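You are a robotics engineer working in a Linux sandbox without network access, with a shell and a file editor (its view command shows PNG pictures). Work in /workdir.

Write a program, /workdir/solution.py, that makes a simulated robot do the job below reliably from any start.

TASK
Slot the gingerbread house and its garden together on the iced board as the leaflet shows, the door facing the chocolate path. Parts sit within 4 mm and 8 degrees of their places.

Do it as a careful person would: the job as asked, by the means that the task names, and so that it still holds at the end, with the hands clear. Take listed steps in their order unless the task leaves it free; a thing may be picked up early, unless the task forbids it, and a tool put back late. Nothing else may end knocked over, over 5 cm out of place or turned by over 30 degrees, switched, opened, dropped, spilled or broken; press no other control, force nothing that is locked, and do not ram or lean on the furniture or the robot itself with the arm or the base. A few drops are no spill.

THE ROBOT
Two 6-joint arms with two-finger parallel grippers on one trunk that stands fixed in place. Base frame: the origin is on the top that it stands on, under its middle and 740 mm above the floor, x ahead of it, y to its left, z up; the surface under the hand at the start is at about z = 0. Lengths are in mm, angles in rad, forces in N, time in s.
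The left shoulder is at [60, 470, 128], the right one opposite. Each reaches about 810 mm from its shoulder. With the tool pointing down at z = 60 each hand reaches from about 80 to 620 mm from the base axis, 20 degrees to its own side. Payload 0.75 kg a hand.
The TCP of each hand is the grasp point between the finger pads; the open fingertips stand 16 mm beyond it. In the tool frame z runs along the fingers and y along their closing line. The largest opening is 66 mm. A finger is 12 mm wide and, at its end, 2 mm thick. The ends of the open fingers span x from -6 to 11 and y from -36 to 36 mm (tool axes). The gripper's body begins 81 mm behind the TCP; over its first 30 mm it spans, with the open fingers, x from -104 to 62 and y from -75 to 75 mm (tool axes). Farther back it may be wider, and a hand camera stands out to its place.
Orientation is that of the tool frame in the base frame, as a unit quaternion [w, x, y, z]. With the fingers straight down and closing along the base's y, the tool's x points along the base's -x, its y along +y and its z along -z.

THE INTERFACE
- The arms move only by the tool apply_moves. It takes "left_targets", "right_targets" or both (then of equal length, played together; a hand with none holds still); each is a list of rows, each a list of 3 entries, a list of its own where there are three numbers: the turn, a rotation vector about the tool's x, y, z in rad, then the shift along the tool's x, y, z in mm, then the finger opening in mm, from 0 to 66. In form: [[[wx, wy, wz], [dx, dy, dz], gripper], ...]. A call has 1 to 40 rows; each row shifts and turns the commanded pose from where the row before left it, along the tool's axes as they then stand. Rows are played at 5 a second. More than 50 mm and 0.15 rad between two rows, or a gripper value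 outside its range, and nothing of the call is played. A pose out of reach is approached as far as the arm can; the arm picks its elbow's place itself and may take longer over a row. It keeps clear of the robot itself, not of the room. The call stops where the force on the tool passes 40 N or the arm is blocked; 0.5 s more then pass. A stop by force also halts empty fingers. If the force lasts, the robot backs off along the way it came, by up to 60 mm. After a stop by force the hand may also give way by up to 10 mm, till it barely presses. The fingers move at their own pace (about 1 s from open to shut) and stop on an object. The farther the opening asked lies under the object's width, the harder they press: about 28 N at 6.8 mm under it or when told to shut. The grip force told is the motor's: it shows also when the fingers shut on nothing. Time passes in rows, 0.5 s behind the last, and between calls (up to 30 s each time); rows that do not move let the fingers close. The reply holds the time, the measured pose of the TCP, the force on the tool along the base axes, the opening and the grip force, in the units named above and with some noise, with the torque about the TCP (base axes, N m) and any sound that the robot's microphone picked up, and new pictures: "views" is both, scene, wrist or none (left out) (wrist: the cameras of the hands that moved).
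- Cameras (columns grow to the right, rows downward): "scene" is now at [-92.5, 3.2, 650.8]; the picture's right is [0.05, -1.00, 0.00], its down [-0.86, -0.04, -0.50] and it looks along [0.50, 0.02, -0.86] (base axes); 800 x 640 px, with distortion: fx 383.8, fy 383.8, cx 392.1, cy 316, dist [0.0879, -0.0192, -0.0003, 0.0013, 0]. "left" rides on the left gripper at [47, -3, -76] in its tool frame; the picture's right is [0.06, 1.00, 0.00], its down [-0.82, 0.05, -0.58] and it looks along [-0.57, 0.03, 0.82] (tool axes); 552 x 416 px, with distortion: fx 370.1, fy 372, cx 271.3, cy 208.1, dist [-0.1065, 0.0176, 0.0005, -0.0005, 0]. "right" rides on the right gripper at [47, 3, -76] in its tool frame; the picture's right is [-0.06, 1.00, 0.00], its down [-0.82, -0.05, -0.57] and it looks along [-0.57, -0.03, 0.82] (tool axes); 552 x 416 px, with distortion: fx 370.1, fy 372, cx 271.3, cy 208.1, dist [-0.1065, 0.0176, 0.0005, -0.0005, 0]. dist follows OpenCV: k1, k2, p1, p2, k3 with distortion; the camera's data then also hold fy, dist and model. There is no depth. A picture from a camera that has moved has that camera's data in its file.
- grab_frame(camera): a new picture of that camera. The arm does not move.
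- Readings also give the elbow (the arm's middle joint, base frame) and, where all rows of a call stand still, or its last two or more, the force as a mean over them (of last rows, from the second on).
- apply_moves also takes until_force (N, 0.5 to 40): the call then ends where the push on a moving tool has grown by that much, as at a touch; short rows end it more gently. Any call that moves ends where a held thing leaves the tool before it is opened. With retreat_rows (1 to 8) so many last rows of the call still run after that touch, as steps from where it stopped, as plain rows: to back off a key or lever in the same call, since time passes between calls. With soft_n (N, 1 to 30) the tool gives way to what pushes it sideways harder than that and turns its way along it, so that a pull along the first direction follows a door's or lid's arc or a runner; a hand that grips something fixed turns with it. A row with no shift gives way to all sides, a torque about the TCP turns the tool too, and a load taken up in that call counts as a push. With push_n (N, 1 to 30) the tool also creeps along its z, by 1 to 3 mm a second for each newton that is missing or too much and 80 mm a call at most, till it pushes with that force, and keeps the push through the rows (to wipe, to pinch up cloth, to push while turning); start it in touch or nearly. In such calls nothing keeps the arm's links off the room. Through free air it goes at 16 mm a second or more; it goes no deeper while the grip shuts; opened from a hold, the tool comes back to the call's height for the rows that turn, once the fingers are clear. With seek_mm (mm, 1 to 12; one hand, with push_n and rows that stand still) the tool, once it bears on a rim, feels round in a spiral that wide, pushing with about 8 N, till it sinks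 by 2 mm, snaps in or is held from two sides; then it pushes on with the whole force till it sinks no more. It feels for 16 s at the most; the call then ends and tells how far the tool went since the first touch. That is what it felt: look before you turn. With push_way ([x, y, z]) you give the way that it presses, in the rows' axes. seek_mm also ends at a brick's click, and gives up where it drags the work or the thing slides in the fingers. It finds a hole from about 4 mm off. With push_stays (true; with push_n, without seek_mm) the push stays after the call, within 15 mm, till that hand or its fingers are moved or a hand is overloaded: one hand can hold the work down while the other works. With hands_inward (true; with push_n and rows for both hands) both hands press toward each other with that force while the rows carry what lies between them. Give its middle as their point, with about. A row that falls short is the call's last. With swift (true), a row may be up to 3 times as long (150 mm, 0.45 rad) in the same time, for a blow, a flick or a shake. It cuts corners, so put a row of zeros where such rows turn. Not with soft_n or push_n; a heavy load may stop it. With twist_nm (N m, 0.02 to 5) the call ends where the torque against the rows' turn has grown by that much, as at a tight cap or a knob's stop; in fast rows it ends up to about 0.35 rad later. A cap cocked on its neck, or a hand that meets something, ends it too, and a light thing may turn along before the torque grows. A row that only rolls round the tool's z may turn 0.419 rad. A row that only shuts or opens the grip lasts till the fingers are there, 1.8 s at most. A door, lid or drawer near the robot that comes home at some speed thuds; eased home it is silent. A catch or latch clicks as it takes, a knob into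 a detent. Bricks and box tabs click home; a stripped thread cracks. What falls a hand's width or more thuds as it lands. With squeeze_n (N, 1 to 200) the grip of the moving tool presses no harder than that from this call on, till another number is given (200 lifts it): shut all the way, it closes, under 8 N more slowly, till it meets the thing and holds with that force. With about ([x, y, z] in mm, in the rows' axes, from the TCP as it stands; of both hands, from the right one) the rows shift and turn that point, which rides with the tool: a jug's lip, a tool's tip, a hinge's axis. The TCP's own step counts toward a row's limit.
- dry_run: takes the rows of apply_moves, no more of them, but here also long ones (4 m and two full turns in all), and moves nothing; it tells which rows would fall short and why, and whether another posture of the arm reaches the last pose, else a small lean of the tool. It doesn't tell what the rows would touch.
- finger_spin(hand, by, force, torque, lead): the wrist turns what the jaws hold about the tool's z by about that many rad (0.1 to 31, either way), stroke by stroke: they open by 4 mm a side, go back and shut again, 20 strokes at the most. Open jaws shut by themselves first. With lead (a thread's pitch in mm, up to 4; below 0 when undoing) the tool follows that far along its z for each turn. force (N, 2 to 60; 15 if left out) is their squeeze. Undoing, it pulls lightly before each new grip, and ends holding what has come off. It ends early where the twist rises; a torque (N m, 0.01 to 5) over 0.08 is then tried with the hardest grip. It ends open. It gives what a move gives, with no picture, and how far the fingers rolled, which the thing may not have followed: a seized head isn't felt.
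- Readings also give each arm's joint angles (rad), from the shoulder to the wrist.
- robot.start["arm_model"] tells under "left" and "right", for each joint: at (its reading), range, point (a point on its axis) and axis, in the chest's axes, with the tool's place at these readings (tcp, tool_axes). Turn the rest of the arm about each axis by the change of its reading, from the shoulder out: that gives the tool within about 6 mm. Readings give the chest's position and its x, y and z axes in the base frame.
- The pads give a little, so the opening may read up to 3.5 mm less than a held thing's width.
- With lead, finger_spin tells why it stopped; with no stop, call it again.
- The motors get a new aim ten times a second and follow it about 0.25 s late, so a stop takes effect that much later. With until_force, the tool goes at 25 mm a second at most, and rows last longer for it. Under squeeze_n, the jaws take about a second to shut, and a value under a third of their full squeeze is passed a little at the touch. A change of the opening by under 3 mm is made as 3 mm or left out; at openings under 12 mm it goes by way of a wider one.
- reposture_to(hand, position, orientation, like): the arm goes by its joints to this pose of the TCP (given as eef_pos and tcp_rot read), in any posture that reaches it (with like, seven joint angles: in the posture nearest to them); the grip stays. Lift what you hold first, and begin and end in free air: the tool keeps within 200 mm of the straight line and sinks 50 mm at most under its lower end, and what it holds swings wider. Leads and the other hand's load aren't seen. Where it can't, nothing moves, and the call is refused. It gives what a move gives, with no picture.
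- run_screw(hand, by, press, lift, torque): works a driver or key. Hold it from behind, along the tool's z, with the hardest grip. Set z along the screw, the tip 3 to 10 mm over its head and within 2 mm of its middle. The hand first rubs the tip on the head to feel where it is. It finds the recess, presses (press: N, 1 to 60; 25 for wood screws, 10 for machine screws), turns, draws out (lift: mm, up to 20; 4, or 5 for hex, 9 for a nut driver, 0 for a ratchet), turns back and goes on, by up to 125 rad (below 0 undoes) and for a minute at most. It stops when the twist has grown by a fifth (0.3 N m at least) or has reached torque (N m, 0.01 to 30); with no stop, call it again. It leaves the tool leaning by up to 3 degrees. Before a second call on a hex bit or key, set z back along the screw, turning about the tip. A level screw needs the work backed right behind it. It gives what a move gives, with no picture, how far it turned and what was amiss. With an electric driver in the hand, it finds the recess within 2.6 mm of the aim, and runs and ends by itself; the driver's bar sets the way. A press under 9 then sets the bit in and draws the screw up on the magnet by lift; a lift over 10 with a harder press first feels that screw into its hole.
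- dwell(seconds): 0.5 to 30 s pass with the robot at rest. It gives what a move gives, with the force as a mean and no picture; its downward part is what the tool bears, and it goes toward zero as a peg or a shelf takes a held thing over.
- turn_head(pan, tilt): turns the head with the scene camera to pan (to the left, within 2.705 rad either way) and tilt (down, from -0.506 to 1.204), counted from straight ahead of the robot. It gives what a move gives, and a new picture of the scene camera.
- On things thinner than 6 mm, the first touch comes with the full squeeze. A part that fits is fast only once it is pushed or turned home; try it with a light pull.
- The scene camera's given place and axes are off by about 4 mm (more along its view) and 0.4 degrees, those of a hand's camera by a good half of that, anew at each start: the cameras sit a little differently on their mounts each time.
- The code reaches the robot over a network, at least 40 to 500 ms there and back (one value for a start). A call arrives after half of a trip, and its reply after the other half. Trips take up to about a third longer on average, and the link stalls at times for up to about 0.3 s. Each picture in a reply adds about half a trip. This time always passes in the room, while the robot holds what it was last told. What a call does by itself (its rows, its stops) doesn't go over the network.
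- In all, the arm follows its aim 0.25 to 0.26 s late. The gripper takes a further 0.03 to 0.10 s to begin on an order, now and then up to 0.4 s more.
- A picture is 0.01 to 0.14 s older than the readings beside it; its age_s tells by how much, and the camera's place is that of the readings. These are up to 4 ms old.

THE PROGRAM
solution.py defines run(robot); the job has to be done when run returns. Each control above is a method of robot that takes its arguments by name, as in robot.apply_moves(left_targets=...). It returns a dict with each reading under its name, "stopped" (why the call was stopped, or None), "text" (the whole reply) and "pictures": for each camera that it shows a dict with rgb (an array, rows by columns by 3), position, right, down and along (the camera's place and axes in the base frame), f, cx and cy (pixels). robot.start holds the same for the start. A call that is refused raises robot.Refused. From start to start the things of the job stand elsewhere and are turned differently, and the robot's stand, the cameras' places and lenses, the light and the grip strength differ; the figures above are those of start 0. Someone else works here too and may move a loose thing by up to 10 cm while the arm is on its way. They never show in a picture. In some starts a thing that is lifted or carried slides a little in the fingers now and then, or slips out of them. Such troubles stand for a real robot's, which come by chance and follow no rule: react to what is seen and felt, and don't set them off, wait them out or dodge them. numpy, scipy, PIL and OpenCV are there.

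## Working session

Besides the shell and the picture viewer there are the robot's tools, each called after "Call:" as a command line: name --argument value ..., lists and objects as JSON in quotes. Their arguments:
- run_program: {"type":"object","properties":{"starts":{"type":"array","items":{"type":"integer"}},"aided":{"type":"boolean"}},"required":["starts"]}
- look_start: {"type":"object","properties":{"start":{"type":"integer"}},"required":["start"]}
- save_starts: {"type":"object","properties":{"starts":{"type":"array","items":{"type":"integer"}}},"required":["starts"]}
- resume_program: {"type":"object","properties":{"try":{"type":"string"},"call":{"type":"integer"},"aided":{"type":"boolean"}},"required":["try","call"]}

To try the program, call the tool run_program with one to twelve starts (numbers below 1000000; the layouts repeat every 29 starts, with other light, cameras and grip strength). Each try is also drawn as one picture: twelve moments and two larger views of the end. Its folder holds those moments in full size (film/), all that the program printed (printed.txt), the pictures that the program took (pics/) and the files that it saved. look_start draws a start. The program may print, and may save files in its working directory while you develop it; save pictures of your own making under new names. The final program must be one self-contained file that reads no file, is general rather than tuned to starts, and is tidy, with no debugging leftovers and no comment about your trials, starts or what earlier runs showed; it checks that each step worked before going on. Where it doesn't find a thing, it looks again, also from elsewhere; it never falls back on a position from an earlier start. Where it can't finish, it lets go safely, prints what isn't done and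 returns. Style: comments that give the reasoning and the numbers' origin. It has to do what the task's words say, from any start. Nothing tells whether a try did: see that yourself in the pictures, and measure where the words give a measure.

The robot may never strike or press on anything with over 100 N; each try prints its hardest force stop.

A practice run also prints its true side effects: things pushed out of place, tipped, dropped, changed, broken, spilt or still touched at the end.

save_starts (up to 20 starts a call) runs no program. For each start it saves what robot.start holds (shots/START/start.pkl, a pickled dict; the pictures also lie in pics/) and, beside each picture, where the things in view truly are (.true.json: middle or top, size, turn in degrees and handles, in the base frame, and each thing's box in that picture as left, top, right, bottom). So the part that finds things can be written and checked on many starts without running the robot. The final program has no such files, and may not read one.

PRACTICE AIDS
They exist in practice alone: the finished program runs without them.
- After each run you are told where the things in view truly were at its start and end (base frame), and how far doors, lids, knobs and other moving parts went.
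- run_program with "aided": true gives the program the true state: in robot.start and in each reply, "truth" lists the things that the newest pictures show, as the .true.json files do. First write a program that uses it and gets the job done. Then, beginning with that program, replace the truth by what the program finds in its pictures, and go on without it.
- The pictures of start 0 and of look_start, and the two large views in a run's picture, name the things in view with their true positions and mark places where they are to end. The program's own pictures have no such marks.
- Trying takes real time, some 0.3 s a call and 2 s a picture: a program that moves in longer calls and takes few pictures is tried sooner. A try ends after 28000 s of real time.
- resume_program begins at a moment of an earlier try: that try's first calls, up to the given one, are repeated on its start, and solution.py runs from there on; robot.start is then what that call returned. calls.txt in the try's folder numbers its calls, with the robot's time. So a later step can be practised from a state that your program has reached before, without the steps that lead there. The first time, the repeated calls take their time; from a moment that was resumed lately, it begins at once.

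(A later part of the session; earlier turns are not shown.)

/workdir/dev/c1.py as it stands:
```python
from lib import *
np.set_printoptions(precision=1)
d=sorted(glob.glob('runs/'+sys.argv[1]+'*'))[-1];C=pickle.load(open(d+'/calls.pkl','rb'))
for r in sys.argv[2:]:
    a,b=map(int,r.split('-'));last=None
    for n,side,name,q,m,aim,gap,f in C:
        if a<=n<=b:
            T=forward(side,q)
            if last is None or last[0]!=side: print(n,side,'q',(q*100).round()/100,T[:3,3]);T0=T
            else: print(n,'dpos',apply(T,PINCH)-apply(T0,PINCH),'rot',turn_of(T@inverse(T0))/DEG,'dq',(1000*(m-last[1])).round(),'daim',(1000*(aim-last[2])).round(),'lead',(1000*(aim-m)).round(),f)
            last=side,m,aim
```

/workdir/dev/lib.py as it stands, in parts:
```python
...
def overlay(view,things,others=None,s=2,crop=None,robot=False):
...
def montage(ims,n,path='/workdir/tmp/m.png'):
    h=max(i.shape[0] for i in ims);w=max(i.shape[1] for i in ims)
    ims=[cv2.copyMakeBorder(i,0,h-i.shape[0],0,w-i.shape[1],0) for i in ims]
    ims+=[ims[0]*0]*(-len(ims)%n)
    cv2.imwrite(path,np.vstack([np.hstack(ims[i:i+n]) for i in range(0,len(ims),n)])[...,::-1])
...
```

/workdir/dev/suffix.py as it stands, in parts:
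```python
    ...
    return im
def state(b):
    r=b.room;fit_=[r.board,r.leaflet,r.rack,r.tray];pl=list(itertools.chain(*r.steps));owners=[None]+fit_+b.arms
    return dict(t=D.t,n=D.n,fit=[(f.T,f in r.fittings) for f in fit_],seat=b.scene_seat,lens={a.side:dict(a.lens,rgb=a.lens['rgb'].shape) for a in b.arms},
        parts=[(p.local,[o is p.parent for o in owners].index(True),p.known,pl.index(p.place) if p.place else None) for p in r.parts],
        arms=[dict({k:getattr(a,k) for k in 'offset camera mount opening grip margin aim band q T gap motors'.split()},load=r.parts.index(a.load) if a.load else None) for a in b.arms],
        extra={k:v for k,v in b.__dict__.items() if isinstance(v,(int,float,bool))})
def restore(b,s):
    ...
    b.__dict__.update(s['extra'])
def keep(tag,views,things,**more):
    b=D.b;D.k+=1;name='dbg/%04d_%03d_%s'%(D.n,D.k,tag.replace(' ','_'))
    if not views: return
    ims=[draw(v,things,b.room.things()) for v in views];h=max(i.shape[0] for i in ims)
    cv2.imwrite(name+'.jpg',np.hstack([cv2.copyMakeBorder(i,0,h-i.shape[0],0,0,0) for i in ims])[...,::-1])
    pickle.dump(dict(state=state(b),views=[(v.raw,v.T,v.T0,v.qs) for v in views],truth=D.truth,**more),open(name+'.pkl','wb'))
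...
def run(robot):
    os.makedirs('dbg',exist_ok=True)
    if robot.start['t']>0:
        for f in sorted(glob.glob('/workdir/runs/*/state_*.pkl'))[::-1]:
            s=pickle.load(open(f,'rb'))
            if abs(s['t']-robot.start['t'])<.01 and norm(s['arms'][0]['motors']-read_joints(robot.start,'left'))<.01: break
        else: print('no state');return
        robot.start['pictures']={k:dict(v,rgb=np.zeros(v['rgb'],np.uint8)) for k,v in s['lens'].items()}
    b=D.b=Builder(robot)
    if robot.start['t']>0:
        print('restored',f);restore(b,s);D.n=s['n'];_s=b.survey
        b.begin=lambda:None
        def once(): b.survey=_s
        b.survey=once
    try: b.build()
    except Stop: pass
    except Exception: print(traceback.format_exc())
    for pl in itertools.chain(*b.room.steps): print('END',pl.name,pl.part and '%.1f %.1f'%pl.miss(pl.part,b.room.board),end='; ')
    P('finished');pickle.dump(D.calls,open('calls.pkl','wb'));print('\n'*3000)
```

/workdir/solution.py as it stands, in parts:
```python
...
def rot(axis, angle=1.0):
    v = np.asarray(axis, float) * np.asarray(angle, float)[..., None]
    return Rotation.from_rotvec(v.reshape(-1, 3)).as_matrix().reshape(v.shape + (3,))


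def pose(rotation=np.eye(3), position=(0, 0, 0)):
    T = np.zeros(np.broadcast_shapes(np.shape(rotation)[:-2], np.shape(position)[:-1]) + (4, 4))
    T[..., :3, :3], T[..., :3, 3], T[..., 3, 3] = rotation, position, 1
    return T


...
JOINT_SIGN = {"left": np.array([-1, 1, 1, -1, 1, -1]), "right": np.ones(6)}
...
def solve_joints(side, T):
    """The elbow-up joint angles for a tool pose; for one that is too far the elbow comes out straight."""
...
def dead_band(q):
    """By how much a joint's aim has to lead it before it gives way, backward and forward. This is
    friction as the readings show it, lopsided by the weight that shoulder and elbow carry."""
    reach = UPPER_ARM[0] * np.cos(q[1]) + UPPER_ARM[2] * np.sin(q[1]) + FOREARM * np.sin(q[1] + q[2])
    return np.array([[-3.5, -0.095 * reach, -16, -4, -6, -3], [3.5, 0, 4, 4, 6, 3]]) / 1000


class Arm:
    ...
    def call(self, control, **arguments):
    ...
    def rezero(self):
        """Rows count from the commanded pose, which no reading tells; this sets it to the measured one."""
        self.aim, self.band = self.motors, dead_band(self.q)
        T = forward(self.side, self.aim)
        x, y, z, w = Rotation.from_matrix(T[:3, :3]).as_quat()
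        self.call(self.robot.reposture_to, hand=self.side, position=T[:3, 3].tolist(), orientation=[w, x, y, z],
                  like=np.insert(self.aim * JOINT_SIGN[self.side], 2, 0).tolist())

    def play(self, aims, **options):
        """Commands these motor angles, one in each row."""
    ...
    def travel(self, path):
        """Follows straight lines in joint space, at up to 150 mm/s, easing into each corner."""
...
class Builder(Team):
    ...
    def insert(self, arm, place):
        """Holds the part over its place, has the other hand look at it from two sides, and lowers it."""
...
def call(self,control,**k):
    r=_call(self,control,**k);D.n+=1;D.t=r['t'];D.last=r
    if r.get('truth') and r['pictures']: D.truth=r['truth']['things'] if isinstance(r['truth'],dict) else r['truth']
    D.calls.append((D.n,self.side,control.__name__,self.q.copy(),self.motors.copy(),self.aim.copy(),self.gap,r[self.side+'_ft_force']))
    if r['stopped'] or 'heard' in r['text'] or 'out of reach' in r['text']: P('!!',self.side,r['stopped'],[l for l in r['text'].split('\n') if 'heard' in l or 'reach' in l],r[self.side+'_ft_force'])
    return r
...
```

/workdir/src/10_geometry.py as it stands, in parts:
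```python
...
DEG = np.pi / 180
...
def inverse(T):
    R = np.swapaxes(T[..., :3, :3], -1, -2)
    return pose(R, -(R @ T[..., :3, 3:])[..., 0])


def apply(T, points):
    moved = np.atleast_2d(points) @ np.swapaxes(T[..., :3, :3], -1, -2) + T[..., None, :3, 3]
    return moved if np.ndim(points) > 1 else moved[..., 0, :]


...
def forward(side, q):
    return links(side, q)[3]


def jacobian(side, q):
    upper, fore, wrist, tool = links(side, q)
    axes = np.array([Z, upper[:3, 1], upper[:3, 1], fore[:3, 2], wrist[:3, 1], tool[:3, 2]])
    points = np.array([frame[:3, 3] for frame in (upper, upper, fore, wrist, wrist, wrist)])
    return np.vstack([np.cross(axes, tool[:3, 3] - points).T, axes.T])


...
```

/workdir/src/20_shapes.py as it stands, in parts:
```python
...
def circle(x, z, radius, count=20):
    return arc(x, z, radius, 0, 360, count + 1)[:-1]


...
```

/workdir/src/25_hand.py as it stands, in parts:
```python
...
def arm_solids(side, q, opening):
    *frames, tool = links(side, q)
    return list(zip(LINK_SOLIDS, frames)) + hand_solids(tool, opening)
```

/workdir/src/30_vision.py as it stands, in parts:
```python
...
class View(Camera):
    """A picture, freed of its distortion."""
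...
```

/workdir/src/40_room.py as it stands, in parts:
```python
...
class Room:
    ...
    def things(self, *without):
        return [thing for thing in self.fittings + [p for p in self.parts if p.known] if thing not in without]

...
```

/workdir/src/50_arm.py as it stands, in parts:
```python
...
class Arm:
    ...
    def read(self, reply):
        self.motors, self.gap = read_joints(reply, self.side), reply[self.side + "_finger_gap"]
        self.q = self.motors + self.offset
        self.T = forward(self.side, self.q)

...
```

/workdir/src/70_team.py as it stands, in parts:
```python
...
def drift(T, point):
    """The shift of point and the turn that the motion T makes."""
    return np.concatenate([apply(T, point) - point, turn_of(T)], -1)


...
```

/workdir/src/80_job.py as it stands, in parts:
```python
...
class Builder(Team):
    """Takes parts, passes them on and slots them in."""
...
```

```bash
cd /workdir; cat > py <<'E'
#!/bin/bash
cd /workdir; OMP_NUM_THREADS=1 OPENBLAS_NUM_THREADS=1 PYTHONPATH=$PYTHONPATH:/workdir/dev exec python3 "$@"
E
chmod +x py; ./py dev/c1.py 020 109-116 118-122 124-129 167-174 293-296
```

```text
109 left q [-0.9  0.4  1.4  0.   1.3  2.2] [342.   85.6 115.4]
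110 dpos [ 0.7  0.4 -1.8] rot [0.1 0.2 0. ] dq [ 2.  4. -1. -1.  0.  2.] daim [ 22.  27.  33. -54. -34.  36.] lead [ 2. -8. -1. -2. -5.  4.] [-8.1, 8.7, -0.8]
111 dpos [ 2.  -1.5  0.6] rot [-0.2 -0.1 -0. ] dq [ -1.   1. -10.   1.   1.  -1.] daim [  1.   7. -19.   3.   5.  -6.] lead [  3.  -2. -10.   0.  -1.  -2.] [-4.7, 4.4, -4.2]
112 dpos [ 0.2  1.2 -2.2] rot [0.2 0.2 0. ] dq [ 1. -3. 13. -1. -1.  1.] daim [ -3. -22.  -4.  -1.   0.   2.] lead [ -1. -21. -28.   0.   0.  -0.] [9.4, -11.3, -0.9]
113 dpos [ 0.8  0.3 -1.5] rot [0.2 0.1 0.1] dq [-1.  2. -5.  2.  1. -3.] daim [ -1. -22.  23.   1.   1.  -1.] lead [ -0. -45.   0.  -1.   0.   2.] [-6.2, 9.7, -2.1]
114 dpos [ 1.4 -1.7 -0.5] rot [-0.1 -0.   0.1] dq [-1.  3. -8. -1.  1. -0.] daim [  1.  43. -17.  -1.  -1.   1.] lead [ 1. -5. -9. -1. -2.  3.] [0.5, -0.7, -0.6]
115 dpos [ 1.4 -1.7 -0.4] rot [-0.1 -0.   0.1] dq [ 0. -0. -0. -0.  0. -0.] daim [ -5. -21.  -4.   2.   1.  -3.] lead [ -3. -25. -12.   1.  -1.   0.] [5.7, -8.0, -1.6]
116 dpos [ 1.3 -1.3 -0.2] rot [-0.1 -0.   0.1] dq [ 0. -2.  2.  0. -0.  0.] daim [  7. -21.  11.  -1.   1.  -0.] lead [  3. -44.  -3.  -0.   0.  -0.] [8.7, -10.9, -1.1]
118 right q [ 0.7  0.5  1.5  1.1  1.1 -1.8] [388.8 -26.5 125. ]
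119 left q [-0.9  0.4  1.4 -0.   1.3  2.2] [343.5  85.  113.8]
120 dpos [ 0.3 -0.9 -4.6] rot [ 0.2  0.1 -0.1] dq [-1. 10. -0.  1. -5.  1.] daim [  6. -27.  19.  -9. -21.  15.] lead [  2. -58.   2.  -1.  -3.  -0.] [-5.2, 6.5, -0.7]
121 dpos [ 0.1 -1.4 -5.8] rot [ 0.3  0.2 -0.1] dq [-1.  3. -2.  0.  1. -1.] daim [ -2.  59. -19.   2.   7.  -2.] lead [  1.  -2. -15.   1.   3.  -1.] [-8.1, 9.7, 1.7]
122 dpos [ 0.1 -1.6 -5.8] rot [ 0.3  0.2 -0.1] dq [-0.  0. -1. -0. -0. -0.] daim [-1. 10. -2.  1. -5.  1.] lead [  0.   8. -16.   2.  -2.  -0.] [-3.5, 1.6, 10.3]
124 right q [ 0.7  0.5  1.5  1.1  1.1 -1.8] [388.8 -26.6 125.2]
125 left q [-0.9  0.4  1.4 -0.   1.3  2.2] [342.1  86.2 112.4]
126 dpos [ 1.6 -1.7  4. ] rot [-0.5 -0.5 -0.1] dq [-0. -3. -8.  2. -0.  1.] daim [ -0. -39.  17.   1.  -2.  -0.] lead [ -1. -40.   2.  -0.   2.  -0.] [1.2, -0.8, -6.0]
127 dpos [ 1.  -1.6  5.9] rot [ 0.7  0.3 -0.2] dq [ -2.  14. -30.   1.  40.  -0.] daim [  1.  -6. -16.  -1.  -2.  -0.] lead [  2. -60.  17.  -3. -39.  -1.] [-6.9, 9.5, -3.2]
128 dpos [ 3.1 -4.   8.8] rot [ 0.2 -0.1 -0.2] dq [  1.   2. -13.  -0.   1.   0.] daim [ -5.  58. -32.   2.  43.   1.] lead [-3. -4. -3. -1.  3.  0.] [1.6, -1.7, -5.9]
129 dpos [ 2.5 -5.  15.5] rot [-0.4 -0.5 -0.2] dq [ -2. -13.  -2.  -0.   1.  -2.] daim [  3. -48.  -4.   1.  -5.  -0.] lead [  2. -39.  -5.   0.  -3.   2.] [8.6, -10.1, -1.1]
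167 right q [ 0.7  0.7  1.   0.8  1.3 -2.4] [412.1   1.4 163.6]
168 left q [-0.9  0.4  1.3 -0.   1.4  2.2] [343.6  84.2 114.3]
169 dpos [ 0.7 -0.7 -5.8] rot [ 0.4  0.3 -0. ] dq [ 0. 14. -3.  0. -2.  0.] daim [ -9.  35. -30.  16.  26. -18.] lead [ -4. -16. -12.   5.   7.  -1.] [-4.9, 7.0, -0.6]
170 dpos [ 1.3 -1.6 -6.9] rot [ 0.4  0.3 -0. ] dq [-0.  5. -4.  1. -1. -0.] daim [ 4. 12. -3. -5. -5.  2.] lead [ -0.  -8. -11.  -0.   2.   1.] [-8.8, 10.9, 0.4]
171 dpos [ 0.2 -1.  -8.1] rot [ 0.7  0.4 -0.2] dq [-1.  1.  3.  0.  2.  1.] daim [ 0.  8. -1.  0. -2.  0.] lead [  1.  -1. -15.  -0.  -2.   0.] [-2.0, 3.1, 6.2]
172 dpos [ -3.5   0.3 -12. ] rot [ 0.1  0.3 -0.4] dq [ -3. -15.  38.  -5. -33.   2.] daim [-0.  2. 20.  1. -1. -0.] lead [  3.  16. -33.   5.  30.  -2.] [6.9, -11.0, 0.2]
173 dpos [ -3.4  -1.3 -12. ] rot [-0.1  0.4 -0.5] dq [-0.  3. -5. -4. -0.  2.] daim [  3. -59.  29.   0. -35.   1.] lead [  6. -46.   1.   9.  -4.  -4.] [-13.0, 10.6, 4.1]
174 dpos [ -3.2  -2.8 -12.1] rot [-0.3  0.7 -0.4] dq [ 1.  5. -8. -6.  4.  1.] daim [  6.  55. -19.  -5.   4.   2.] lead [ 12.   3. -10.  10.  -4.  -2.] [-14.8, 10.3, 6.6]
293 right q [0.5 0.4 1.7 1.3 1.2 1.1] [374.8 -99.3 150. ]
294 left q [-1.   0.8  0.8 -0.   1.6  2.1] [343.4  -4.2  98.3]
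295 dpos [-0.5  1.2 10.6] rot [-0.6 -0.3  0.2] dq [  0. -21.   3.  -0.   6.  -4.] daim [-0.  0. -3.  0.  4. -1.] lead [  0. -10.  -3.  -1.  -9.   3.] [10.5, -17.5, 0.9]
296 dpos [ 1.2 -0.4 23.1] rot [-1.8 -1.1  0.4] dq [  1. -17. -11.   0.   1.  -2.] daim [  4. -46.   8.  -0.   4.  -0.] lead [  3. -40.  15.  -2.  -7.   5.] [-1.2, -0.1, -5.1]
```

```bash
cd /workdir; ls runs/020_start21/dbg/*.jpg | xargs -n1 basename | tr '\n' ' '
```

```text
0034_001_find_roof_panel.jpg 0038_002_find_roof_panel.jpg 0042_003_find_lollipop.jpg 0046_004_find_lollipop.jpg 0050_005_find_chimney.jpg 0066_006_find_lollipop.jpg 0074_007_find_lollipop.jpg 0078_008_find_lollipop.jpg 0081_009_pin_wall.jpg 0102_010_pin_wall.jpg 0108_011_pin_wall.jpg 0118_012_pin_wall.jpg 0124_013_pin_wall.jpg 0134_014_pin_wall.jpg 0141_015_pin_wall.jpg 0151_016_pin_wall.jpg 0163_017_pin_wall.jpg 0167_018_pin_wall.jpg 0176_019_pin_wall.jpg 0190_020_find_lollipop.jpg 0196_021_pin_wall.jpg 0199_022_pin_wall.jpg 0206_023_pin_wall.jpg 0219_024_pin_wall.jpg 0221_025_pin_wall.jpg 0240_026_pin_wall.jpg 0247_027_pin_wall.jpg 0251_028_pin_wall.jpg 0263_029_pin_wall.jpg 0271_030_pin_wall.jpg 0282_031_pin_wall.jpg 0293_032_pin_wall.jpg 
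```

```bash
cd /workdir; cat >> dev/lib.py <<'E'

class FakeRobot: Refused=Exception
_sfx=open('/workdir/dev/suffix.py').read()
exec(_sfx[_sfx.index('def state(b)'):_sfx.index('def keep(')])
def load(pattern):
    f=sorted(glob.glob('/workdir/runs/'+pattern+'*.pkl'))[-1];d=pickle.load(open(f,'rb'));s=d.get('state',d)
    r=FakeRobot();r.start=pickle.load(open('/workdir/shots/0/start.pkl','rb'));b=Builder(r);restore(b,s)
    for a in b.arms: a.lens=dict(s['lens'][a.side],rgb=np.zeros(s['lens'][a.side]['rgb'],np.uint8))
    vs=[]
    for raw,T,T0,qs in d.get('views',[]):
        v=View(dict(raw,rgb=cv2.imdecode(raw['rgb'],1)),T0,[x for a in qs for x in arm_solids(*a)]);v.T=T;v.T0=T0;vs.append(v)
    return b,vs,d
def dT(A,B,p):
    d=drift(A@inverse(B),p);return '%s %s'%(d[:3],d[3:]/DEG)
E
./py - <<'E'
from lib import *
b,vs,d=load('020*/dbg/0134');p=b.room.parts[d['part']]
montage([overlay(v,[p,b.room.board],b.room.things(),s=1.5) for v in vs],2)
E
```

```text
(no output)
```

View /workdir/tmp/m.png

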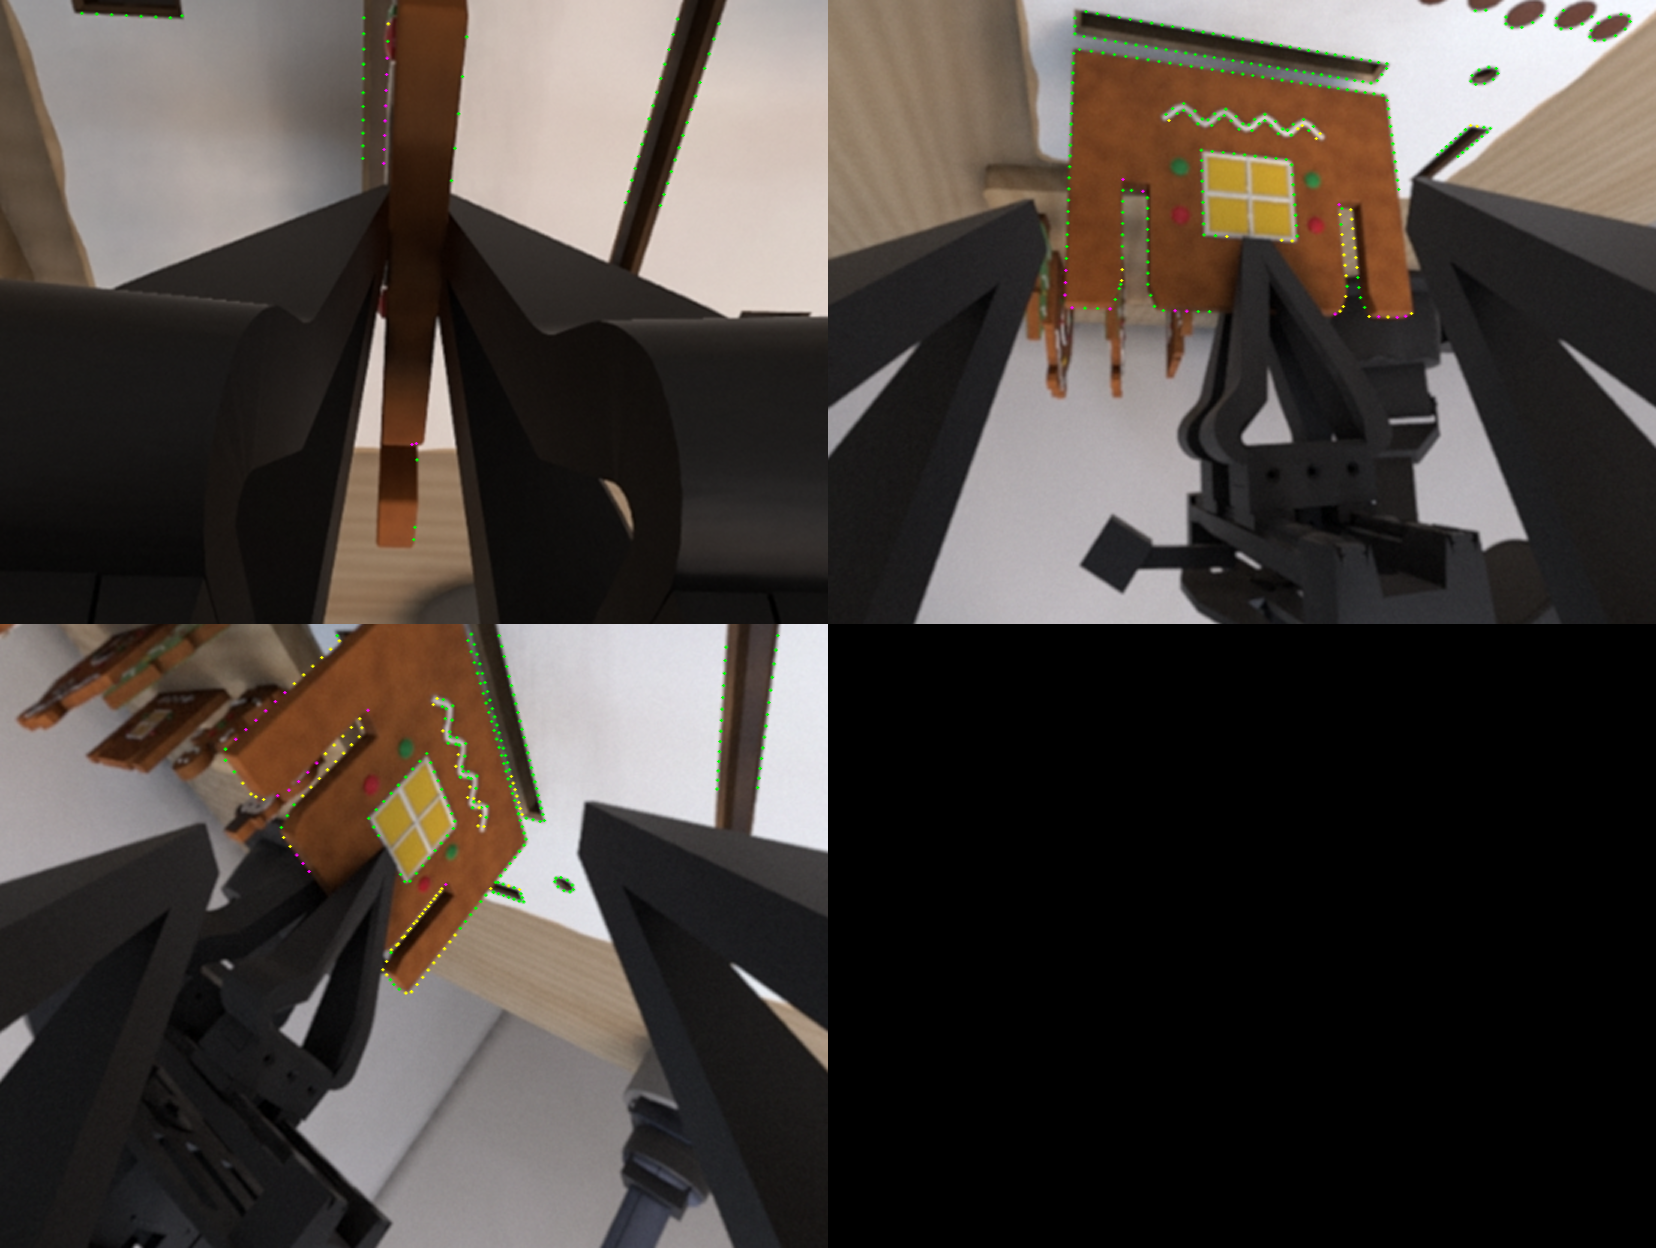

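```bash
cd /workdir; cat > dev/c1.py <<'E'
from lib import *
np.set_printoptions(precision=1)
d=sorted(glob.glob('runs/'+sys.argv[1]+'*'))[-1];C=pickle.load(open(d+'/calls.pkl','rb'))
def aim_of(i): return next((c[5] for c in C[i+1:] if c[1]==C[i][1]),C[i][5])
for r in sys.argv[2:]:
    a,b=map(int,r.split('-'));last=None
    for i,(n,side,name,q,m,aim,gap,f) in enumerate(C):
        if a<=n<=b:
            T=forward(side,q);aim=aim_of(i);tau=jacobian(side,q)[:3].T@f/1000
            if last is None or last[0]!=side: print(n,side,'q',(q*100).round(),T[:3,3],'lead',(1000*(aim-m)).round());T0=T
            else: print(n,'dpos',apply(T,70*Z)-apply(T0,70*Z),'dq',(1000*(m-last[1])).round(),'lead',(1000*(aim-m)).round(),'f',f)
            last=side,m,aim
E
./py dev/c1.py 020 109-116 119-122 145-149 168-174 199-204 257-261 284-291 294-297
```

```text
109 left q [-94.  42. 136.   0. 133. 219.] [342.   85.6 115.4] lead [ 4. -4. -2. -3. -5.  6.]
110 dpos [ 0.5  0.6 -1.8] dq [ 2.  4. -1. -1.  0.  2.] lead [  2.  -1. -20.   1.  -0.  -2.] f [-8.1, 8.7, -0.8]
111 dpos [ 2.1 -1.7  0.6] dq [ -1.   1. -10.   1.   1.  -1.] lead [  0. -24. -14.  -1.  -1.   1.] f [-4.7, 4.4, -4.2]
112 dpos [-0.1  1.4 -2.1] dq [ 1. -3. 13. -1. -1.  1.] lead [ -1. -43.  -5.   1.   1.  -1.] f [9.4, -11.3, -0.9]
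113 dpos [ 0.7  0.4 -1.5] dq [-1.  2. -5.  2.  1. -3.] lead [  0.  -2. -17.  -2.  -1.   3.] f [-6.2, 9.7, -2.1]
114 dpos [ 1.4 -1.7 -0.5] dq [-1.  3. -8. -1.  1. -0.] lead [ -3. -25. -13.   1.  -1.   0.] f [0.5, -0.7, -0.6]
115 dpos [ 1.4 -1.7 -0.4] dq [ 0. -0. -0. -0.  0. -0.] lead [  3. -46.  -1.   0.  -0.   0.] f [5.7, -8.0, -1.6]
116 dpos [ 1.3 -1.3 -0.2] dq [ 0. -2.  2.  0. -0.  0.] lead [  4. -47.   0.  -0.   0.  -0.] f [8.7, -10.9, -1.1]
119 left q [-93.  42. 136.  -1. 132. 221.] [343.5  85.  113.8] lead [  1. -48.   2.   0.  -9.   0.]
120 dpos [ 0.2 -0.6 -4.6] dq [-1. 10. -0.  1. -5.  1.] lead [ -0.   2. -17.   1.   4.  -2.] f [-5.2, 6.5, -0.7]
121 dpos [-0.1 -1.  -5.8] dq [-1.  3. -2.  0.  1. -1.] lead [  0.   8. -17.   2.  -2.  -0.] f [-8.1, 9.7, 1.7]
122 dpos [-0.  -1.2 -5.8] dq [-0.  0. -1. -0. -0. -0.] lead [ 2. 12. -7.  2. -1. -1.] f [-3.5, 1.6, 10.3]
145 left q [-94.  43. 134.  -0. 134. 220.] [343.9  83.9 115. ] lead [-3. -7.  3.  0. -1.  2.]
146 dpos [-0.3  0.8 -5.3] dq [ 1. 11. -0. -1.  0.  1.] lead [ 5. -7. -8.  1. -0. -1.] f [-7.9, 9.0, -3.2]
147 dpos [ 0.1  1.3 -8.8] dq [ -5.  -5.  21.  11. -24.  -7.] lead [ -2. -44.   5.  -1. -10.  -1.] f [8.2, -10.6, 0.9]
148 dpos [-0.5  0.7 -9.2] dq [-2. -1.  3.  0. -4. -2.] lead [ -1.   2. -15.  -3.   2.   3.] f [-3.2, 4.2, 3.6]
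149 dpos [-0.7 -0.1 -9.5] dq [-0.  1. -1. -2. -1.  0.] lead [  2.   7. -16.  -0.  -1.   1.] f [-7.0, 8.6, 4.5]
168 left q [-94.  44. 134.  -0. 135. 219.] [343.6  84.2 114.3] lead [ -4.  -2. -15.   5.   5.  -1.]
169 dpos [ 0.4 -0.2 -5.8] dq [ 0. 14. -3.  0. -2.  0.] lead [ -1.  -4. -15.   0.   1.   1.] f [-4.9, 7.0, -0.6]
170 dpos [ 1.  -1.1 -6.9] dq [-0.  5. -4.  1. -1. -0.] lead [ -0.  -0. -13.   0.   0.   1.] f [-8.8, 10.9, 0.4]
171 dpos [-0.3 -0.2 -8.1] dq [-1.  1.  3.  0.  2.  1.] lead [ 1.  1.  5.  0. -3. -0.] f [-2.0, 3.1, 6.2]
172 dpos [ -3.9   0.4 -12. ] dq [ -3. -15.  38.  -5. -33.   2.] lead [  6. -43.  -4.   6.  -4.  -1.] f [6.9, -11.0, 0.2]
173 dpos [ -3.8  -1.4 -12. ] dq [-0.  3. -5. -4. -0.  2.] lead [ 13.   9. -18.   4.   0.  -1.] f [-13.0, 10.6, 4.1]
174 dpos [ -4.  -3. -12.] dq [ 1.  5. -8. -6.  4.  1.] lead [ 20.  11. -15.   6.  -4.   0.] f [-14.8, 10.3, 6.6]
199 right q [ 88.  28. 160.  55.  75. -91.] [344.4 -17.  156.9] lead [  0. -20.  -6.   0.  -0.   0.]
200 left q [-91.  48. 128.  -5. 142. 224.] [345.   84.5 113.1] lead [ -4.   2. -20.   1.   4.   1.]
201 dpos [ 0.8 -1.  -4.6] dq [-0. 13. -5.  1. -3. -2.] lead [  0.  -1. -18.  -1.   3.   2.] f [-8.9, 10.9, -1.7]
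202 dpos [ 0.1  1.  -8.7] dq [ -1. -13.  36.   5. -32.   1.] lead [ -4. -49.   3.   2.  -6.  -1.] f [9.6, -10.7, -1.0]
203 dpos [  0.3  -0.5 -10.4] dq [-2.  6. -4. -0. -2.  3.] lead [ -3.  -0. -19.  -1.   2.  -3.] f [-6.9, 9.0, -2.1]
204 dpos [ -0.4  -0.  -12. ] dq [-0.  2.  2. -1.  0. -1.] lead [ 0. -1.  3. -0. -0.  1.] f [5.3, -5.4, 12.8]
257 left q [-103.   75.   79.   -0.  157.  210.] [342.9  -4.9 113.2] lead [  1. -59.   5.   2.  -5.  -0.]
258 dpos [-0.1  0.2 -4. ] dq [-1.  6.  2.  2. -3. -0.] lead [  2.  -4. -16.  -1.   4.   1.] f [-5.9, 9.0, -1.8]
259 dpos [ 1.3 -1.1 -6.8] dq [ 0.  8. -5.  1. -4. -1.] lead [  3.  -1. -17.  -0.   5.   1.] f [-11.7, 14.7, -0.3]
260 dpos [ -5.    0.3 -12.8] dq [-8.  2. 16. -0. -1. -1.] lead [ 7.  2. -9.  1.  2.  1.] f [0.3, -5.3, 9.8]
261 dpos [ -0.5  -1.9 -10.1] dq [  6. -24.  36.  -1. -43.   2.] lead [  6. -52.  -6.   2.  -7.  -1.] f [9.8, -17.6, 0.6]
284 left q [-102.   81.   69.   -3.  165.  211.] [344.3  -6.  113.6] lead [ -2. -16.   3.  -2.  -9.   2.]
285 dpos [-1.4  1.8 -4.1] dq [-0.  9. -3. -1.  8.  1.] lead [  1. -16.   5.  -2.  -3.  -2.] f [-7.3, 11.3, -2.7]
286 dpos [-0.4  0.5 -8.7] dq [  1.  -8.  30.  -1. -31.   0.] lead [  4. -66.  19.  -4. -18.  -1.] f [10.1, -16.6, 0.2]
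287 dpos [-0.3  0.5 -9.1] dq [ 0. -0.  2. -0. -2. -1.] lead [ 1. -9. -0. -3. -2.  0.] f [-3.5, 5.4, 0.0]
288 dpos [ -0.3   1.2 -12.2] dq [0. 5. 0. 0. 0. 0.] lead [  1. -10.  -3.  -3.  -4.  -1.] f [-6.6, 9.9, -1.9]
289 dpos [ -0.8   0.5 -13.5] dq [  1. -28.  57.  -4. -46.  -1.] lead [  0. -57.   5.  -2.  -8.   0.] f [7.5, -11.2, -1.8]
290 dpos [ -1.1   1.1 -15.3] dq [ 1.  4. -1. -2.  2. -1.] lead [ 4. -8. -5.  0. -2. -0.] f [-7.5, 10.8, -2.6]
291 dpos [ -1.2   1.3 -17.2] dq [-0.  4. -1.  0. -0. -2.] lead [  1.  -6. -10.  -2.   1.   1.] f [-6.1, 8.5, 0.0]
294 left q [-102.   79.   77.   -4.  159.  210.] [343.4  -4.2  98.3] lead [  1. -31.  -0.  -2.  -3.  -1.]
295 dpos [-0.1  0.6 10.6] dq [  0. -21.   3.  -0.   6.  -4.] lead [  4. -56.   5.  -1.  -6.   3.] f [10.5, -17.5, 0.9]
296 dpos [ 2.4 -2.4 23. ] dq [  1. -17. -11.   0.   1.  -2.] lead [  4. -54.  -5.  -2.  -0.   1.] f [-1.2, -0.1, -5.1]
297 dpos [-41.1 394.8 190.8] dq [  694. -1086.   943.    39.   168. -2417.] lead [  5. -25.   2.   1.  -6.  -4.] f [6.3, -3.9, 4.8]
```

```bash
cd /workdir; cat src/[1-8]*.py > solution.py; cat >> solution.py <<'E'
import pickle,time
def run(robot):
    b=Builder(robot);a=b.arms[0];a.rezero();L=[]
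    rng=np.random.default_rng(0)
    q0=solve_joints('left',pose(rot(Z,1.0)@np.diag([-1.,1,-1]),(330,80,170)));a.travel([a.q,q0])
    for mode in ('rows','post','rows3'):
        t=time.time()
        for i in range(60):
            step=rng.normal(size=6)*0.004*(rng.random(6)<.7)+0.3*(q0-a.motors)
            band=dead_band(a.q);aim=a.motors+step+np.where(np.abs(step)>.0007,band[(step>0)*1,np.arange(6)],band.mean(0))
            m=a.motors
            if mode=='post':
                T=forward('left',aim);x,y,z,w=Rotation.from_matrix(T[:3,:3]).as_quat()
                r=a.call(robot.reposture_to,hand='left',position=T[:3,3].tolist(),orientation=[w,x,y,z],like=np.insert(aim*JOINT_SIGN['left'],2,0).tolist());a.aim=aim
            else: r=a.play([aim]*(1 if mode=='rows' else 3))
            L.append((mode,m,aim,a.motors,step,r['left_ft_force'],r['left_moment'],r['t']))
        print(mode,time.time()-t,r['t'],r['text'])
    pickle.dump(L,open('L.pkl','wb'))
    print('\n'*3000)
E
```

```text
(no output)
```

Call:
run_program --starts '[21]' --aided true

```text
start 21: the program ran to its end; ended at 181 s after 182 calls; force stops 0; side effects: none; picture: runs/021_start21/film.png
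truly, at the start (base frame, mm): iced house board middle [314.0, 43.0, 13.0], turned -89.0 degrees; gingerbread side wall middle [320.0, 396.0, 54.0], turned -84.0 degrees; door gable middle [370.0, 402.0, 67.0], turned -84.0 degrees; gingerbread roof panel middle [265.0, -325.0, 32.0], turned 0.0 degrees; biscuit tree middle [433.0, 288.0, 56.0], turned -84.0 degrees; biscuit fence middle [415.0, -197.0, 33.0], turned -90.0 degrees; lollipop middle [310.0, -169.0, 45.0], turned -90.0 degrees; gingerbread side wall middle [270.0, 391.0, 54.0], turned -84.0 degrees; window gable middle [419.0, 408.0, 67.0], turned -84.0 degrees; gingerbread roof panel middle [385.0, -325.0, 32.0], turned 0.0 degrees; biscuit tree middle [383.0, 283.0, 56.0], turned -84.0 degrees; biscuit fence middle [365.0, -197.0, 33.0], turned -90.0 degrees; lollipop middle [310.0, -222.0, 45.0], turned -90.0 degrees; gingerbread chimney middle [245.0, -195.0, 41.0], turned -90.0 degrees; gingerbread man middle [333.0, 277.0, 54.0], turned -84.0 degrees; biscuit snowman middle [284.0, 272.0, 54.0], turned -84.0 degrees
truly, at the end (base frame, mm): iced house board middle [314.0, 43.0, 13.0], turned -89.0 degrees; gingerbread side wall middle [320.0, 396.0, 54.0], turned -84.0 degrees; door gable middle [370.0, 402.0, 67.0], turned -84.0 degrees; gingerbread roof panel middle [265.0, -325.0, 32.0], turned 0.0 degrees; biscuit tree middle [433.0, 288.0, 56.0], turned -84.0 degrees; biscuit fence middle [415.0, -197.0, 33.0], turned -90.0 degrees; lollipop middle [310.0, -169.0, 45.0], turned -90.0 degrees; gingerbread side wall middle [270.0, 391.0, 54.0], turned -84.0 degrees; window gable middle [419.0, 408.0, 67.0], turned -84.0 degrees; gingerbread roof panel middle [385.0, -325.0, 32.0],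 turned 0.0 degrees; biscuit tree middle [383.0, 283.0, 56.0], turned -84.0 degrees; biscuit fence middle [365.0, -197.0, 33.0], turned -90.0 degrees; lollipop middle [310.0, -222.0, 45.0], turned -90.0 degrees; gingerbread chimney middle [245.0, -195.0, 41.0], turned -90.0 degrees; gingerbread man middle [333.0, 277.0, 54.0], turned -84.0 degrees; biscuit snowman middle [284.0, 272.0, 54.0], turned -84.0 degrees
```

```bash
cd /workdir; ./pl | grep -E '^(rows|post)' | cut -c1-100; ./py - <<'E'
from lib import *
L=pickle.load(open(sorted(glob.glob('runs/*/L.pkl'))[-1],'rb'))
im=np.full((3*260,6*260,3),255,np.uint8)
for r,mode in enumerate(('rows','post','rows3')):
    S=[l for l in L if l[0]==mode]
    m0,aim,m1,step=[np.array([l[i] for l in S]) for i in (1,2,3,4)]
    tau=np.array([jacobian('left',l[3]).T@np.r_[np.array(l[5])/1000,l[6]] for l in S])
    lead=aim-m1
    print(mode,'err std mrad',(1000*(m1-m0-step)).std(0),'tip err',np.array([jacobian('left',q)[:3]@e for q,e in zip(m1,m1-m0-step)]).std(0))
    res=[]
    for j in range(6):
        A=np.c_[lead[:,j],np.ones(len(S))];c=np.linalg.lstsq(A,tau[:,j],rcond=None)[0];res.append((c[0],1000*(tau[:,j]-A@c).std()/abs(c[0])))
        sc=[8,3,5,8,8,8][j];o=[0,-22,-6,0,0,0][j]
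        cv2.line(im,(j*260,r*260+130),(j*260+250,r*260+130),(200,200,200));cv2.line(im,(j*260+130,r*260),(j*260+130,r*260+250),(200,200,200))
        for x,y in zip((aim-m0)[:,j]*1000,(m1-m0)[:,j]*1000): cv2.circle(im,(int(j*260+130+(x-o)*sc),int(r*260+130-y*8)),2,(0,0,0),-1)
    print(np.array(res).T)
cv2.imwrite('tmp/m.png',im)
E
```

```text
rows 20.463330507278442 54.9 t: 54.9
post 19.746458530426025 106.8 t: 106.8
rows3 22.798153400421143 181.1 t: 181.1
rows err std mrad [1.02 2.27 4.58 2.28 2.89 2.29] tip err [0.67 0.83 1.5 ]
[[ -48.19  -41.32 -288.57  -18.32   62.98   -2.81]
 [   4.84   26.46    4.66    6.64   22.6     9.23]]
post err std mrad [1.15 2.9  4.64 2.5  3.25 2.09] tip err [0.64 0.86 1.54]
[[ -67.75  -34.59 -243.02   -3.89  -29.81   -5.46]
 [   3.73   29.91    6.5    34.06   51.82    5.52]]
rows3 err std mrad [1.18 3.18 4.11 2.15 3.57 2.21] tip err [0.8  0.86 1.83]
[[ -54.88  -27.96 -276.46  -18.53   24.48   -1.68]
 [   5.29   38.45    5.49    6.76   66.17   18.84]]
```

View /workdir/tmp/m.png

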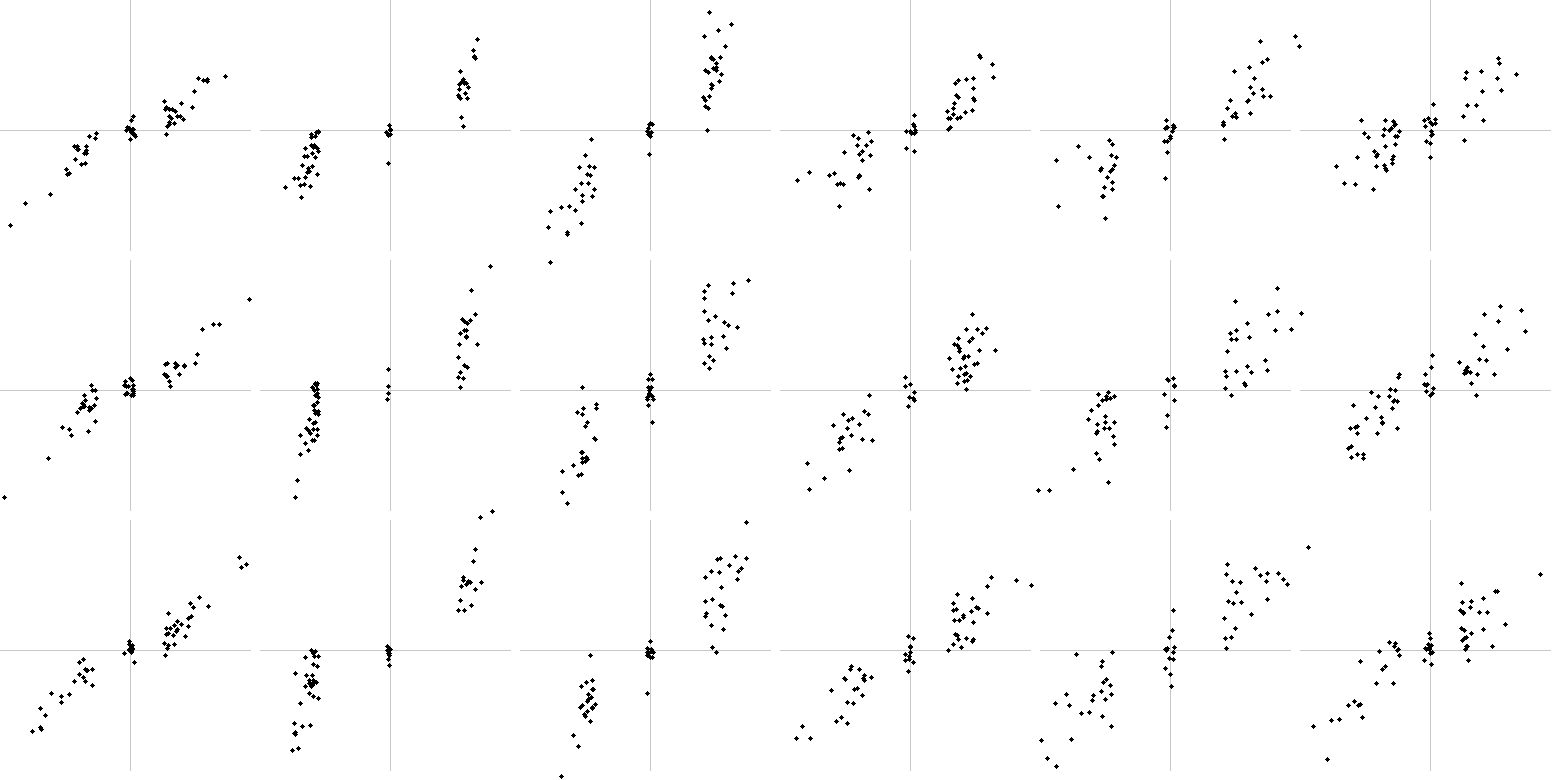

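```bash
cd /workdir; ./py - <<'E'
from lib import *
L=pickle.load(open(sorted(glob.glob('runs/*/L.pkl'))[-1],'rb'))
m0,aim,m1,step=[1000*np.array([l[i] for l in L]) for i in (1,2,3,4)]
da=np.diff(aim,axis=0,prepend=aim[:1]);pitch=da[:,[1,2,4]].sum(1);lead=aim-m1;dq=m1-m0
tau=np.array([jacobian('left',l[3]).T@np.r_[np.array(l[5])/1000,l[6]] for l in L])
print(m1[:8]);
for j in range(6):
  for s in (-1,1):
    k=(s*step[:,j]>.7)&(np.arange(len(L))>0)
    A=np.c_[np.ones(len(L)),step[:,j],da][k];c=np.linalg.lstsq(A,lead[k,j],rcond=None)[0]
    print(j,s,k.sum(),'lead %.1f+-%.1f'%(lead[k,j].mean(),lead[k,j].std()),'fit',c.round(2),'res %.1f'%(lead[k,j]-A@c).std(),'tau %.2f+-%.2f'%(tau[k,j].mean(),tau[k,j].std()))
  k=np.abs(step[:,j])<=.7;print('   idle dq std %.1f'%dq[k,j].std())
for i in range(60,85): print(da[i].round(),'dq',dq[i].round(1),'lead',lead[i].round(),tau[i].round(2))
E
```

```text
[[ -964.46   406.31  1207.05    -1.58  1536.03 -1964.28]
 [ -973.7    405.78  1196.88    -7.58  1531.57 -1963.22]
 [ -967.34   407.37  1189.46    -6.06  1532.18 -1963.8 ]
 [ -969.37   407.26  1196.85    -1.81  1527.18 -1954.83]
 [ -962.67   416.23  1196.63    -0.03  1530.89 -1956.32]
 [ -966.95   414.17  1207.04    -2.66  1536.23 -1960.78]
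 [ -967.56   407.07  1216.16    -1.27  1531.01 -1960.08]
 [ -972.47   412.79  1206.47    -0.62  1528.18 -1963.35]]
0 -1 63 lead -3.0+-1.2 fit [-3.01 -0.08  0.03 -0.    0.   -0.04  0.01 -0.  ] res 1.1 tau 0.17+-0.26
0 1 73 lead 3.3+-1.1 fit [ 3.12  0.06 -0.01 -0.   -0.   -0.03  0.02 -0.04] res 1.0 tau -0.22+-0.26
   idle dq std 0.7
1 -1 99 lead -44.6+-2.3 fit [-43.74  -0.07   0.02   0.05   0.02  -0.02   0.02   0.02] res 2.0 tau 1.02+-1.11
1 1 59 lead -3.2+-2.3 fit [-3.28 -0.01  0.08 -0.   -0.01  0.03  0.05  0.  ] res 2.2 tau -0.41+-1.09
   idle dq std 1.2
2 -1 70 lead -12.1+-2.5 fit [-12.64  -0.09  -0.03  -0.01  -0.01   0.01  -0.02   0.09] res 2.4 tau 1.68+-1.19
2 1 71 lead -0.0+-3.1 fit [-0.93  0.29 -0.04 -0.   -0.01 -0.01 -0.03 -0.  ] res 3.0 tau -2.34+-1.23
   idle dq std 1.4
3 -1 65 lead -2.5+-2.2 fit [-0.49  0.07 -0.02  0.01 -0.01  0.22  0.03  0.07] res 1.9 tau 0.04+-0.13
3 1 85 lead 3.0+-2.1 fit [ 1.35  0.09  0.03  0.    0.02  0.21 -0.03 -0.03] res 1.9 tau -0.06+-0.13
   idle dq std 1.2
4 -1 70 lead -3.8+-3.0 fit [-2.48  0.2   0.02  0.02  0.04 -0.    0.06 -0.02] res 2.8 tau -0.57+-1.66
4 1 73 lead 4.3+-2.9 fit [ 3.15  0.07  0.08  0.01 -0.    0.07  0.1  -0.03] res 2.6 tau -0.45+-1.49
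   idle dq std 2.0
5 -1 82 lead -3.6+-2.2 fit [-3.46 -0.06  0.01 -0.02  0.   -0.08  0.05  0.06] res 2.0 tau 0.02+-0.02
5 1 61 lead 2.0+-2.6 fit [ 0.77  0.15 -0.07 -0.   -0.04 -0.06  0.02  0.1 ] res 2.3 tau -0.02+-0.03
   idle dq std 1.4
[ 9. -8.  8.  7.  3.  7.] dq [  2.8 -13.5  13.    6.    0.5   3.9] lead [  3. -40.  -7.   1.   9.   2.] [-0.58 -0.31 -3.73 -0.4  -2.95 -0.02]
[  2.  44. -13. -11.  -2. -10.] dq [ 1.1  2.8 -2.9 -4.4  1.7 -0.3] lead [  4.   1. -18.  -5.   5.  -7.] [-0.07  0.79  2.78  0.05  1.99  0.03]
[  1. -47.  -2.  14.  -5.   3.] dq [ 1.8  0.8 -9.1  3.3  0.4 -1.4] lead [  3. -47. -11.   5.   0.  -3.] [-0.41  1.95  0.84 -0.25 -0.47  0.02]
[  3.  52.  19. -18.  13.  10.] dq [  3.1   8.7   6.6 -12.5   9.8   3.6] lead [ 3. -4.  2. -0.  4.  3.] [-0.13 -1.36 -0.91 -0.03 -0.22 -0.09]
[ -3. -43.   8.   7. -12.  -9.] dq [ 1.2  0.5  8.1  2.7 -1.3 -4.2] lead [ -1. -47.   2.   4.  -7.  -2.] [-0.12  0.05 -2.84 -0.07 -2.33  0.02]
[ -3.  -3. -20.   4.  -1.  14.] dq [-3.9 -4.8 -8.9  9.5 -3.3  7.3] lead [ -0. -45. -10.  -2.  -5.   5.] [ 0.62  1.86  0.95  0.14 -0.18 -0.09]
[  1.  -1. -11.  -6.  13. -11.] dq [ 0.6 -2.7 -9.5 -4.8  6.3 -3.5] lead [ -0. -43. -12.  -3.   1.  -3.] [-0.15  2.36  1.35  0.09 -0.3   0.07]
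[ -8.  46.  -7.  10. -10.   2.] dq [-4.7  7.5 -8.4  3.9 -2.  -0.2] lead [ -4.  -5. -10.   3.  -7.  -0.] [ 0.16  1.29  3.6  -0.02  2.57 -0.01]
[12.  5. 24. -8.  7. -6.] dq [ 3.3  4.  13.7 -0.7 -3.2 -5.4] lead [ 5. -3. -0. -4.  3. -1.] [-0.57 -1.67 -1.46 -0.18 -0.39 -0.01]
[-10. -43. -19.  -3. -10.   1.] dq [  0.5   0.   -7.8 -10.1  -1.1   0.5] lead [ -5. -46. -12.   3.  -6.  -1.] [ 0.43  1.93  0.96  0.23 -0.01 -0.02]
[-1.  0. 16.  6. -1.  0.] dq [-2.9 -4.9  6.4  3.2 -5.8  1.9] lead [ -4. -41.  -2.   5.  -1.  -2.] [ 0.24 -0.43 -3.54 -0.01 -2.65 -0.04]
[-2. 45.  8.  4.  2. -2.] dq [-2.   7.4  2.7  4.9  0.6 -1.4] lead [-4. -4.  3.  4.  0. -3.] [ 0.18 -1.44 -1.12  0.06 -0.21  0.  ]
[  8. -43.  -9.  -4.  -9.   2.] dq [ 2.   0.7 -0.8 -2.  -0.5  0.7] lead [  2. -48.  -5.   2.  -8.  -1.] [-0.15  2.29  1.36 -0.11 -0.1   0.  ]
[  2.  -2. -14.  -1.   9.  -9.] dq [ 3.3 -5.1 -4.6 -1.  -1.3 -7.3] lead [  1. -44. -14.   1.   2.  -3.] [-0.22  2.32  0.75 -0.04 -0.57  0.01]
[-6. 46.  8.  4.  5.  9.] dq [-2.3  2.2 -0.5  5.7  0.1  2. ] lead [-3. -1. -6. -0.  7.  4.] [-0.04 -0.95 -0.17  0.03  0.26  0.03]
[ -5. -50. -18.  -8.   5.  -9.] dq [ -5.7  -6.7 -10.1  -3.8   9.5  -1.4] lead [ -2. -44. -13.  -4.   3.  -3.] [-0.11  1.37 -0.36  0.02 -0.99  0.05]
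[ 12.  -5.  20.  11. -12.  12.] dq [ 8.2 -5.4  6.6  1.1 -5.2  8.5] lead [  2. -43.  -0.   6.  -4.   0.] [ 0.27 -0.38 -3.87 -0.01 -2.88 -0.05]
[ -2.  47. -18.  -5.  -5.  -9.] dq [ 0.   6.7 -4.1 -0.3 -8.7 -4.6] lead [  0.  -3. -14.   1.  -0.  -5.] [0.06 1.28 3.75 0.04 2.56 0.03]
[ -1. -46.  21.  -6.   8.  10.] dq [ 0.5 -3.6  5.7 -6.3  2.3  6.9] lead [ -1. -45.   1.   2.   6.  -1.] [-0.21 -0.33 -3.58 -0.05 -3.06 -0.04]
[  7.  47. -20.   5.   6.  -4.] dq [ 3.3  0.3  0.4  2.   2.5 -0.8] lead [  2.   1. -20.   5.  10.  -4.] [ 0.04  0.55  2.98 -0.03  2.15  0.01]
[ -7.   0.  14. -11.   0.  -1.] dq [-0.   7.  -4.  -6.2  6.5  0.1] lead [-4. -6. -1.  0.  3. -5.] [ 0.15 -0.62  0.26  0.15  0.39  0.02]
[ -1. -46.   8.   7. -12.  -5.] dq [-1.9 -5.7  9.2  0.  -4.9 -1.9] lead [ -4. -46.  -2.   7.  -3.  -8.] [ 0.36  0.23 -2.25  0.09 -2.04  0.02]
[ -2.  47. -15.   4.  18.  12.] dq [-2.   1.6 -1.8  4.9  7.6  2.2] lead [ -4.  -1. -15.   6.   8.   2.] [ 0.38  0.58  2.56  0.07  1.78 -0.05]
[ -2.   3.   8.   1. -16.  -9.] dq [-2.3  8.9 -0.9  1.2 -0.8 -2.2] lead [-4. -7. -6.  6. -7. -5.] [0.37 0.38 2.39 0.1  2.02 0.02]
[ 4.  9. 11. -0. -1. -5.] dq [ -0.6   1.5  12.3   5.6 -11.5  -7. ] lead [ 1.  1. -7.  0.  4. -3.] [ 0.27 -1.35 -1.19  0.05 -0.08 -0.03]
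```

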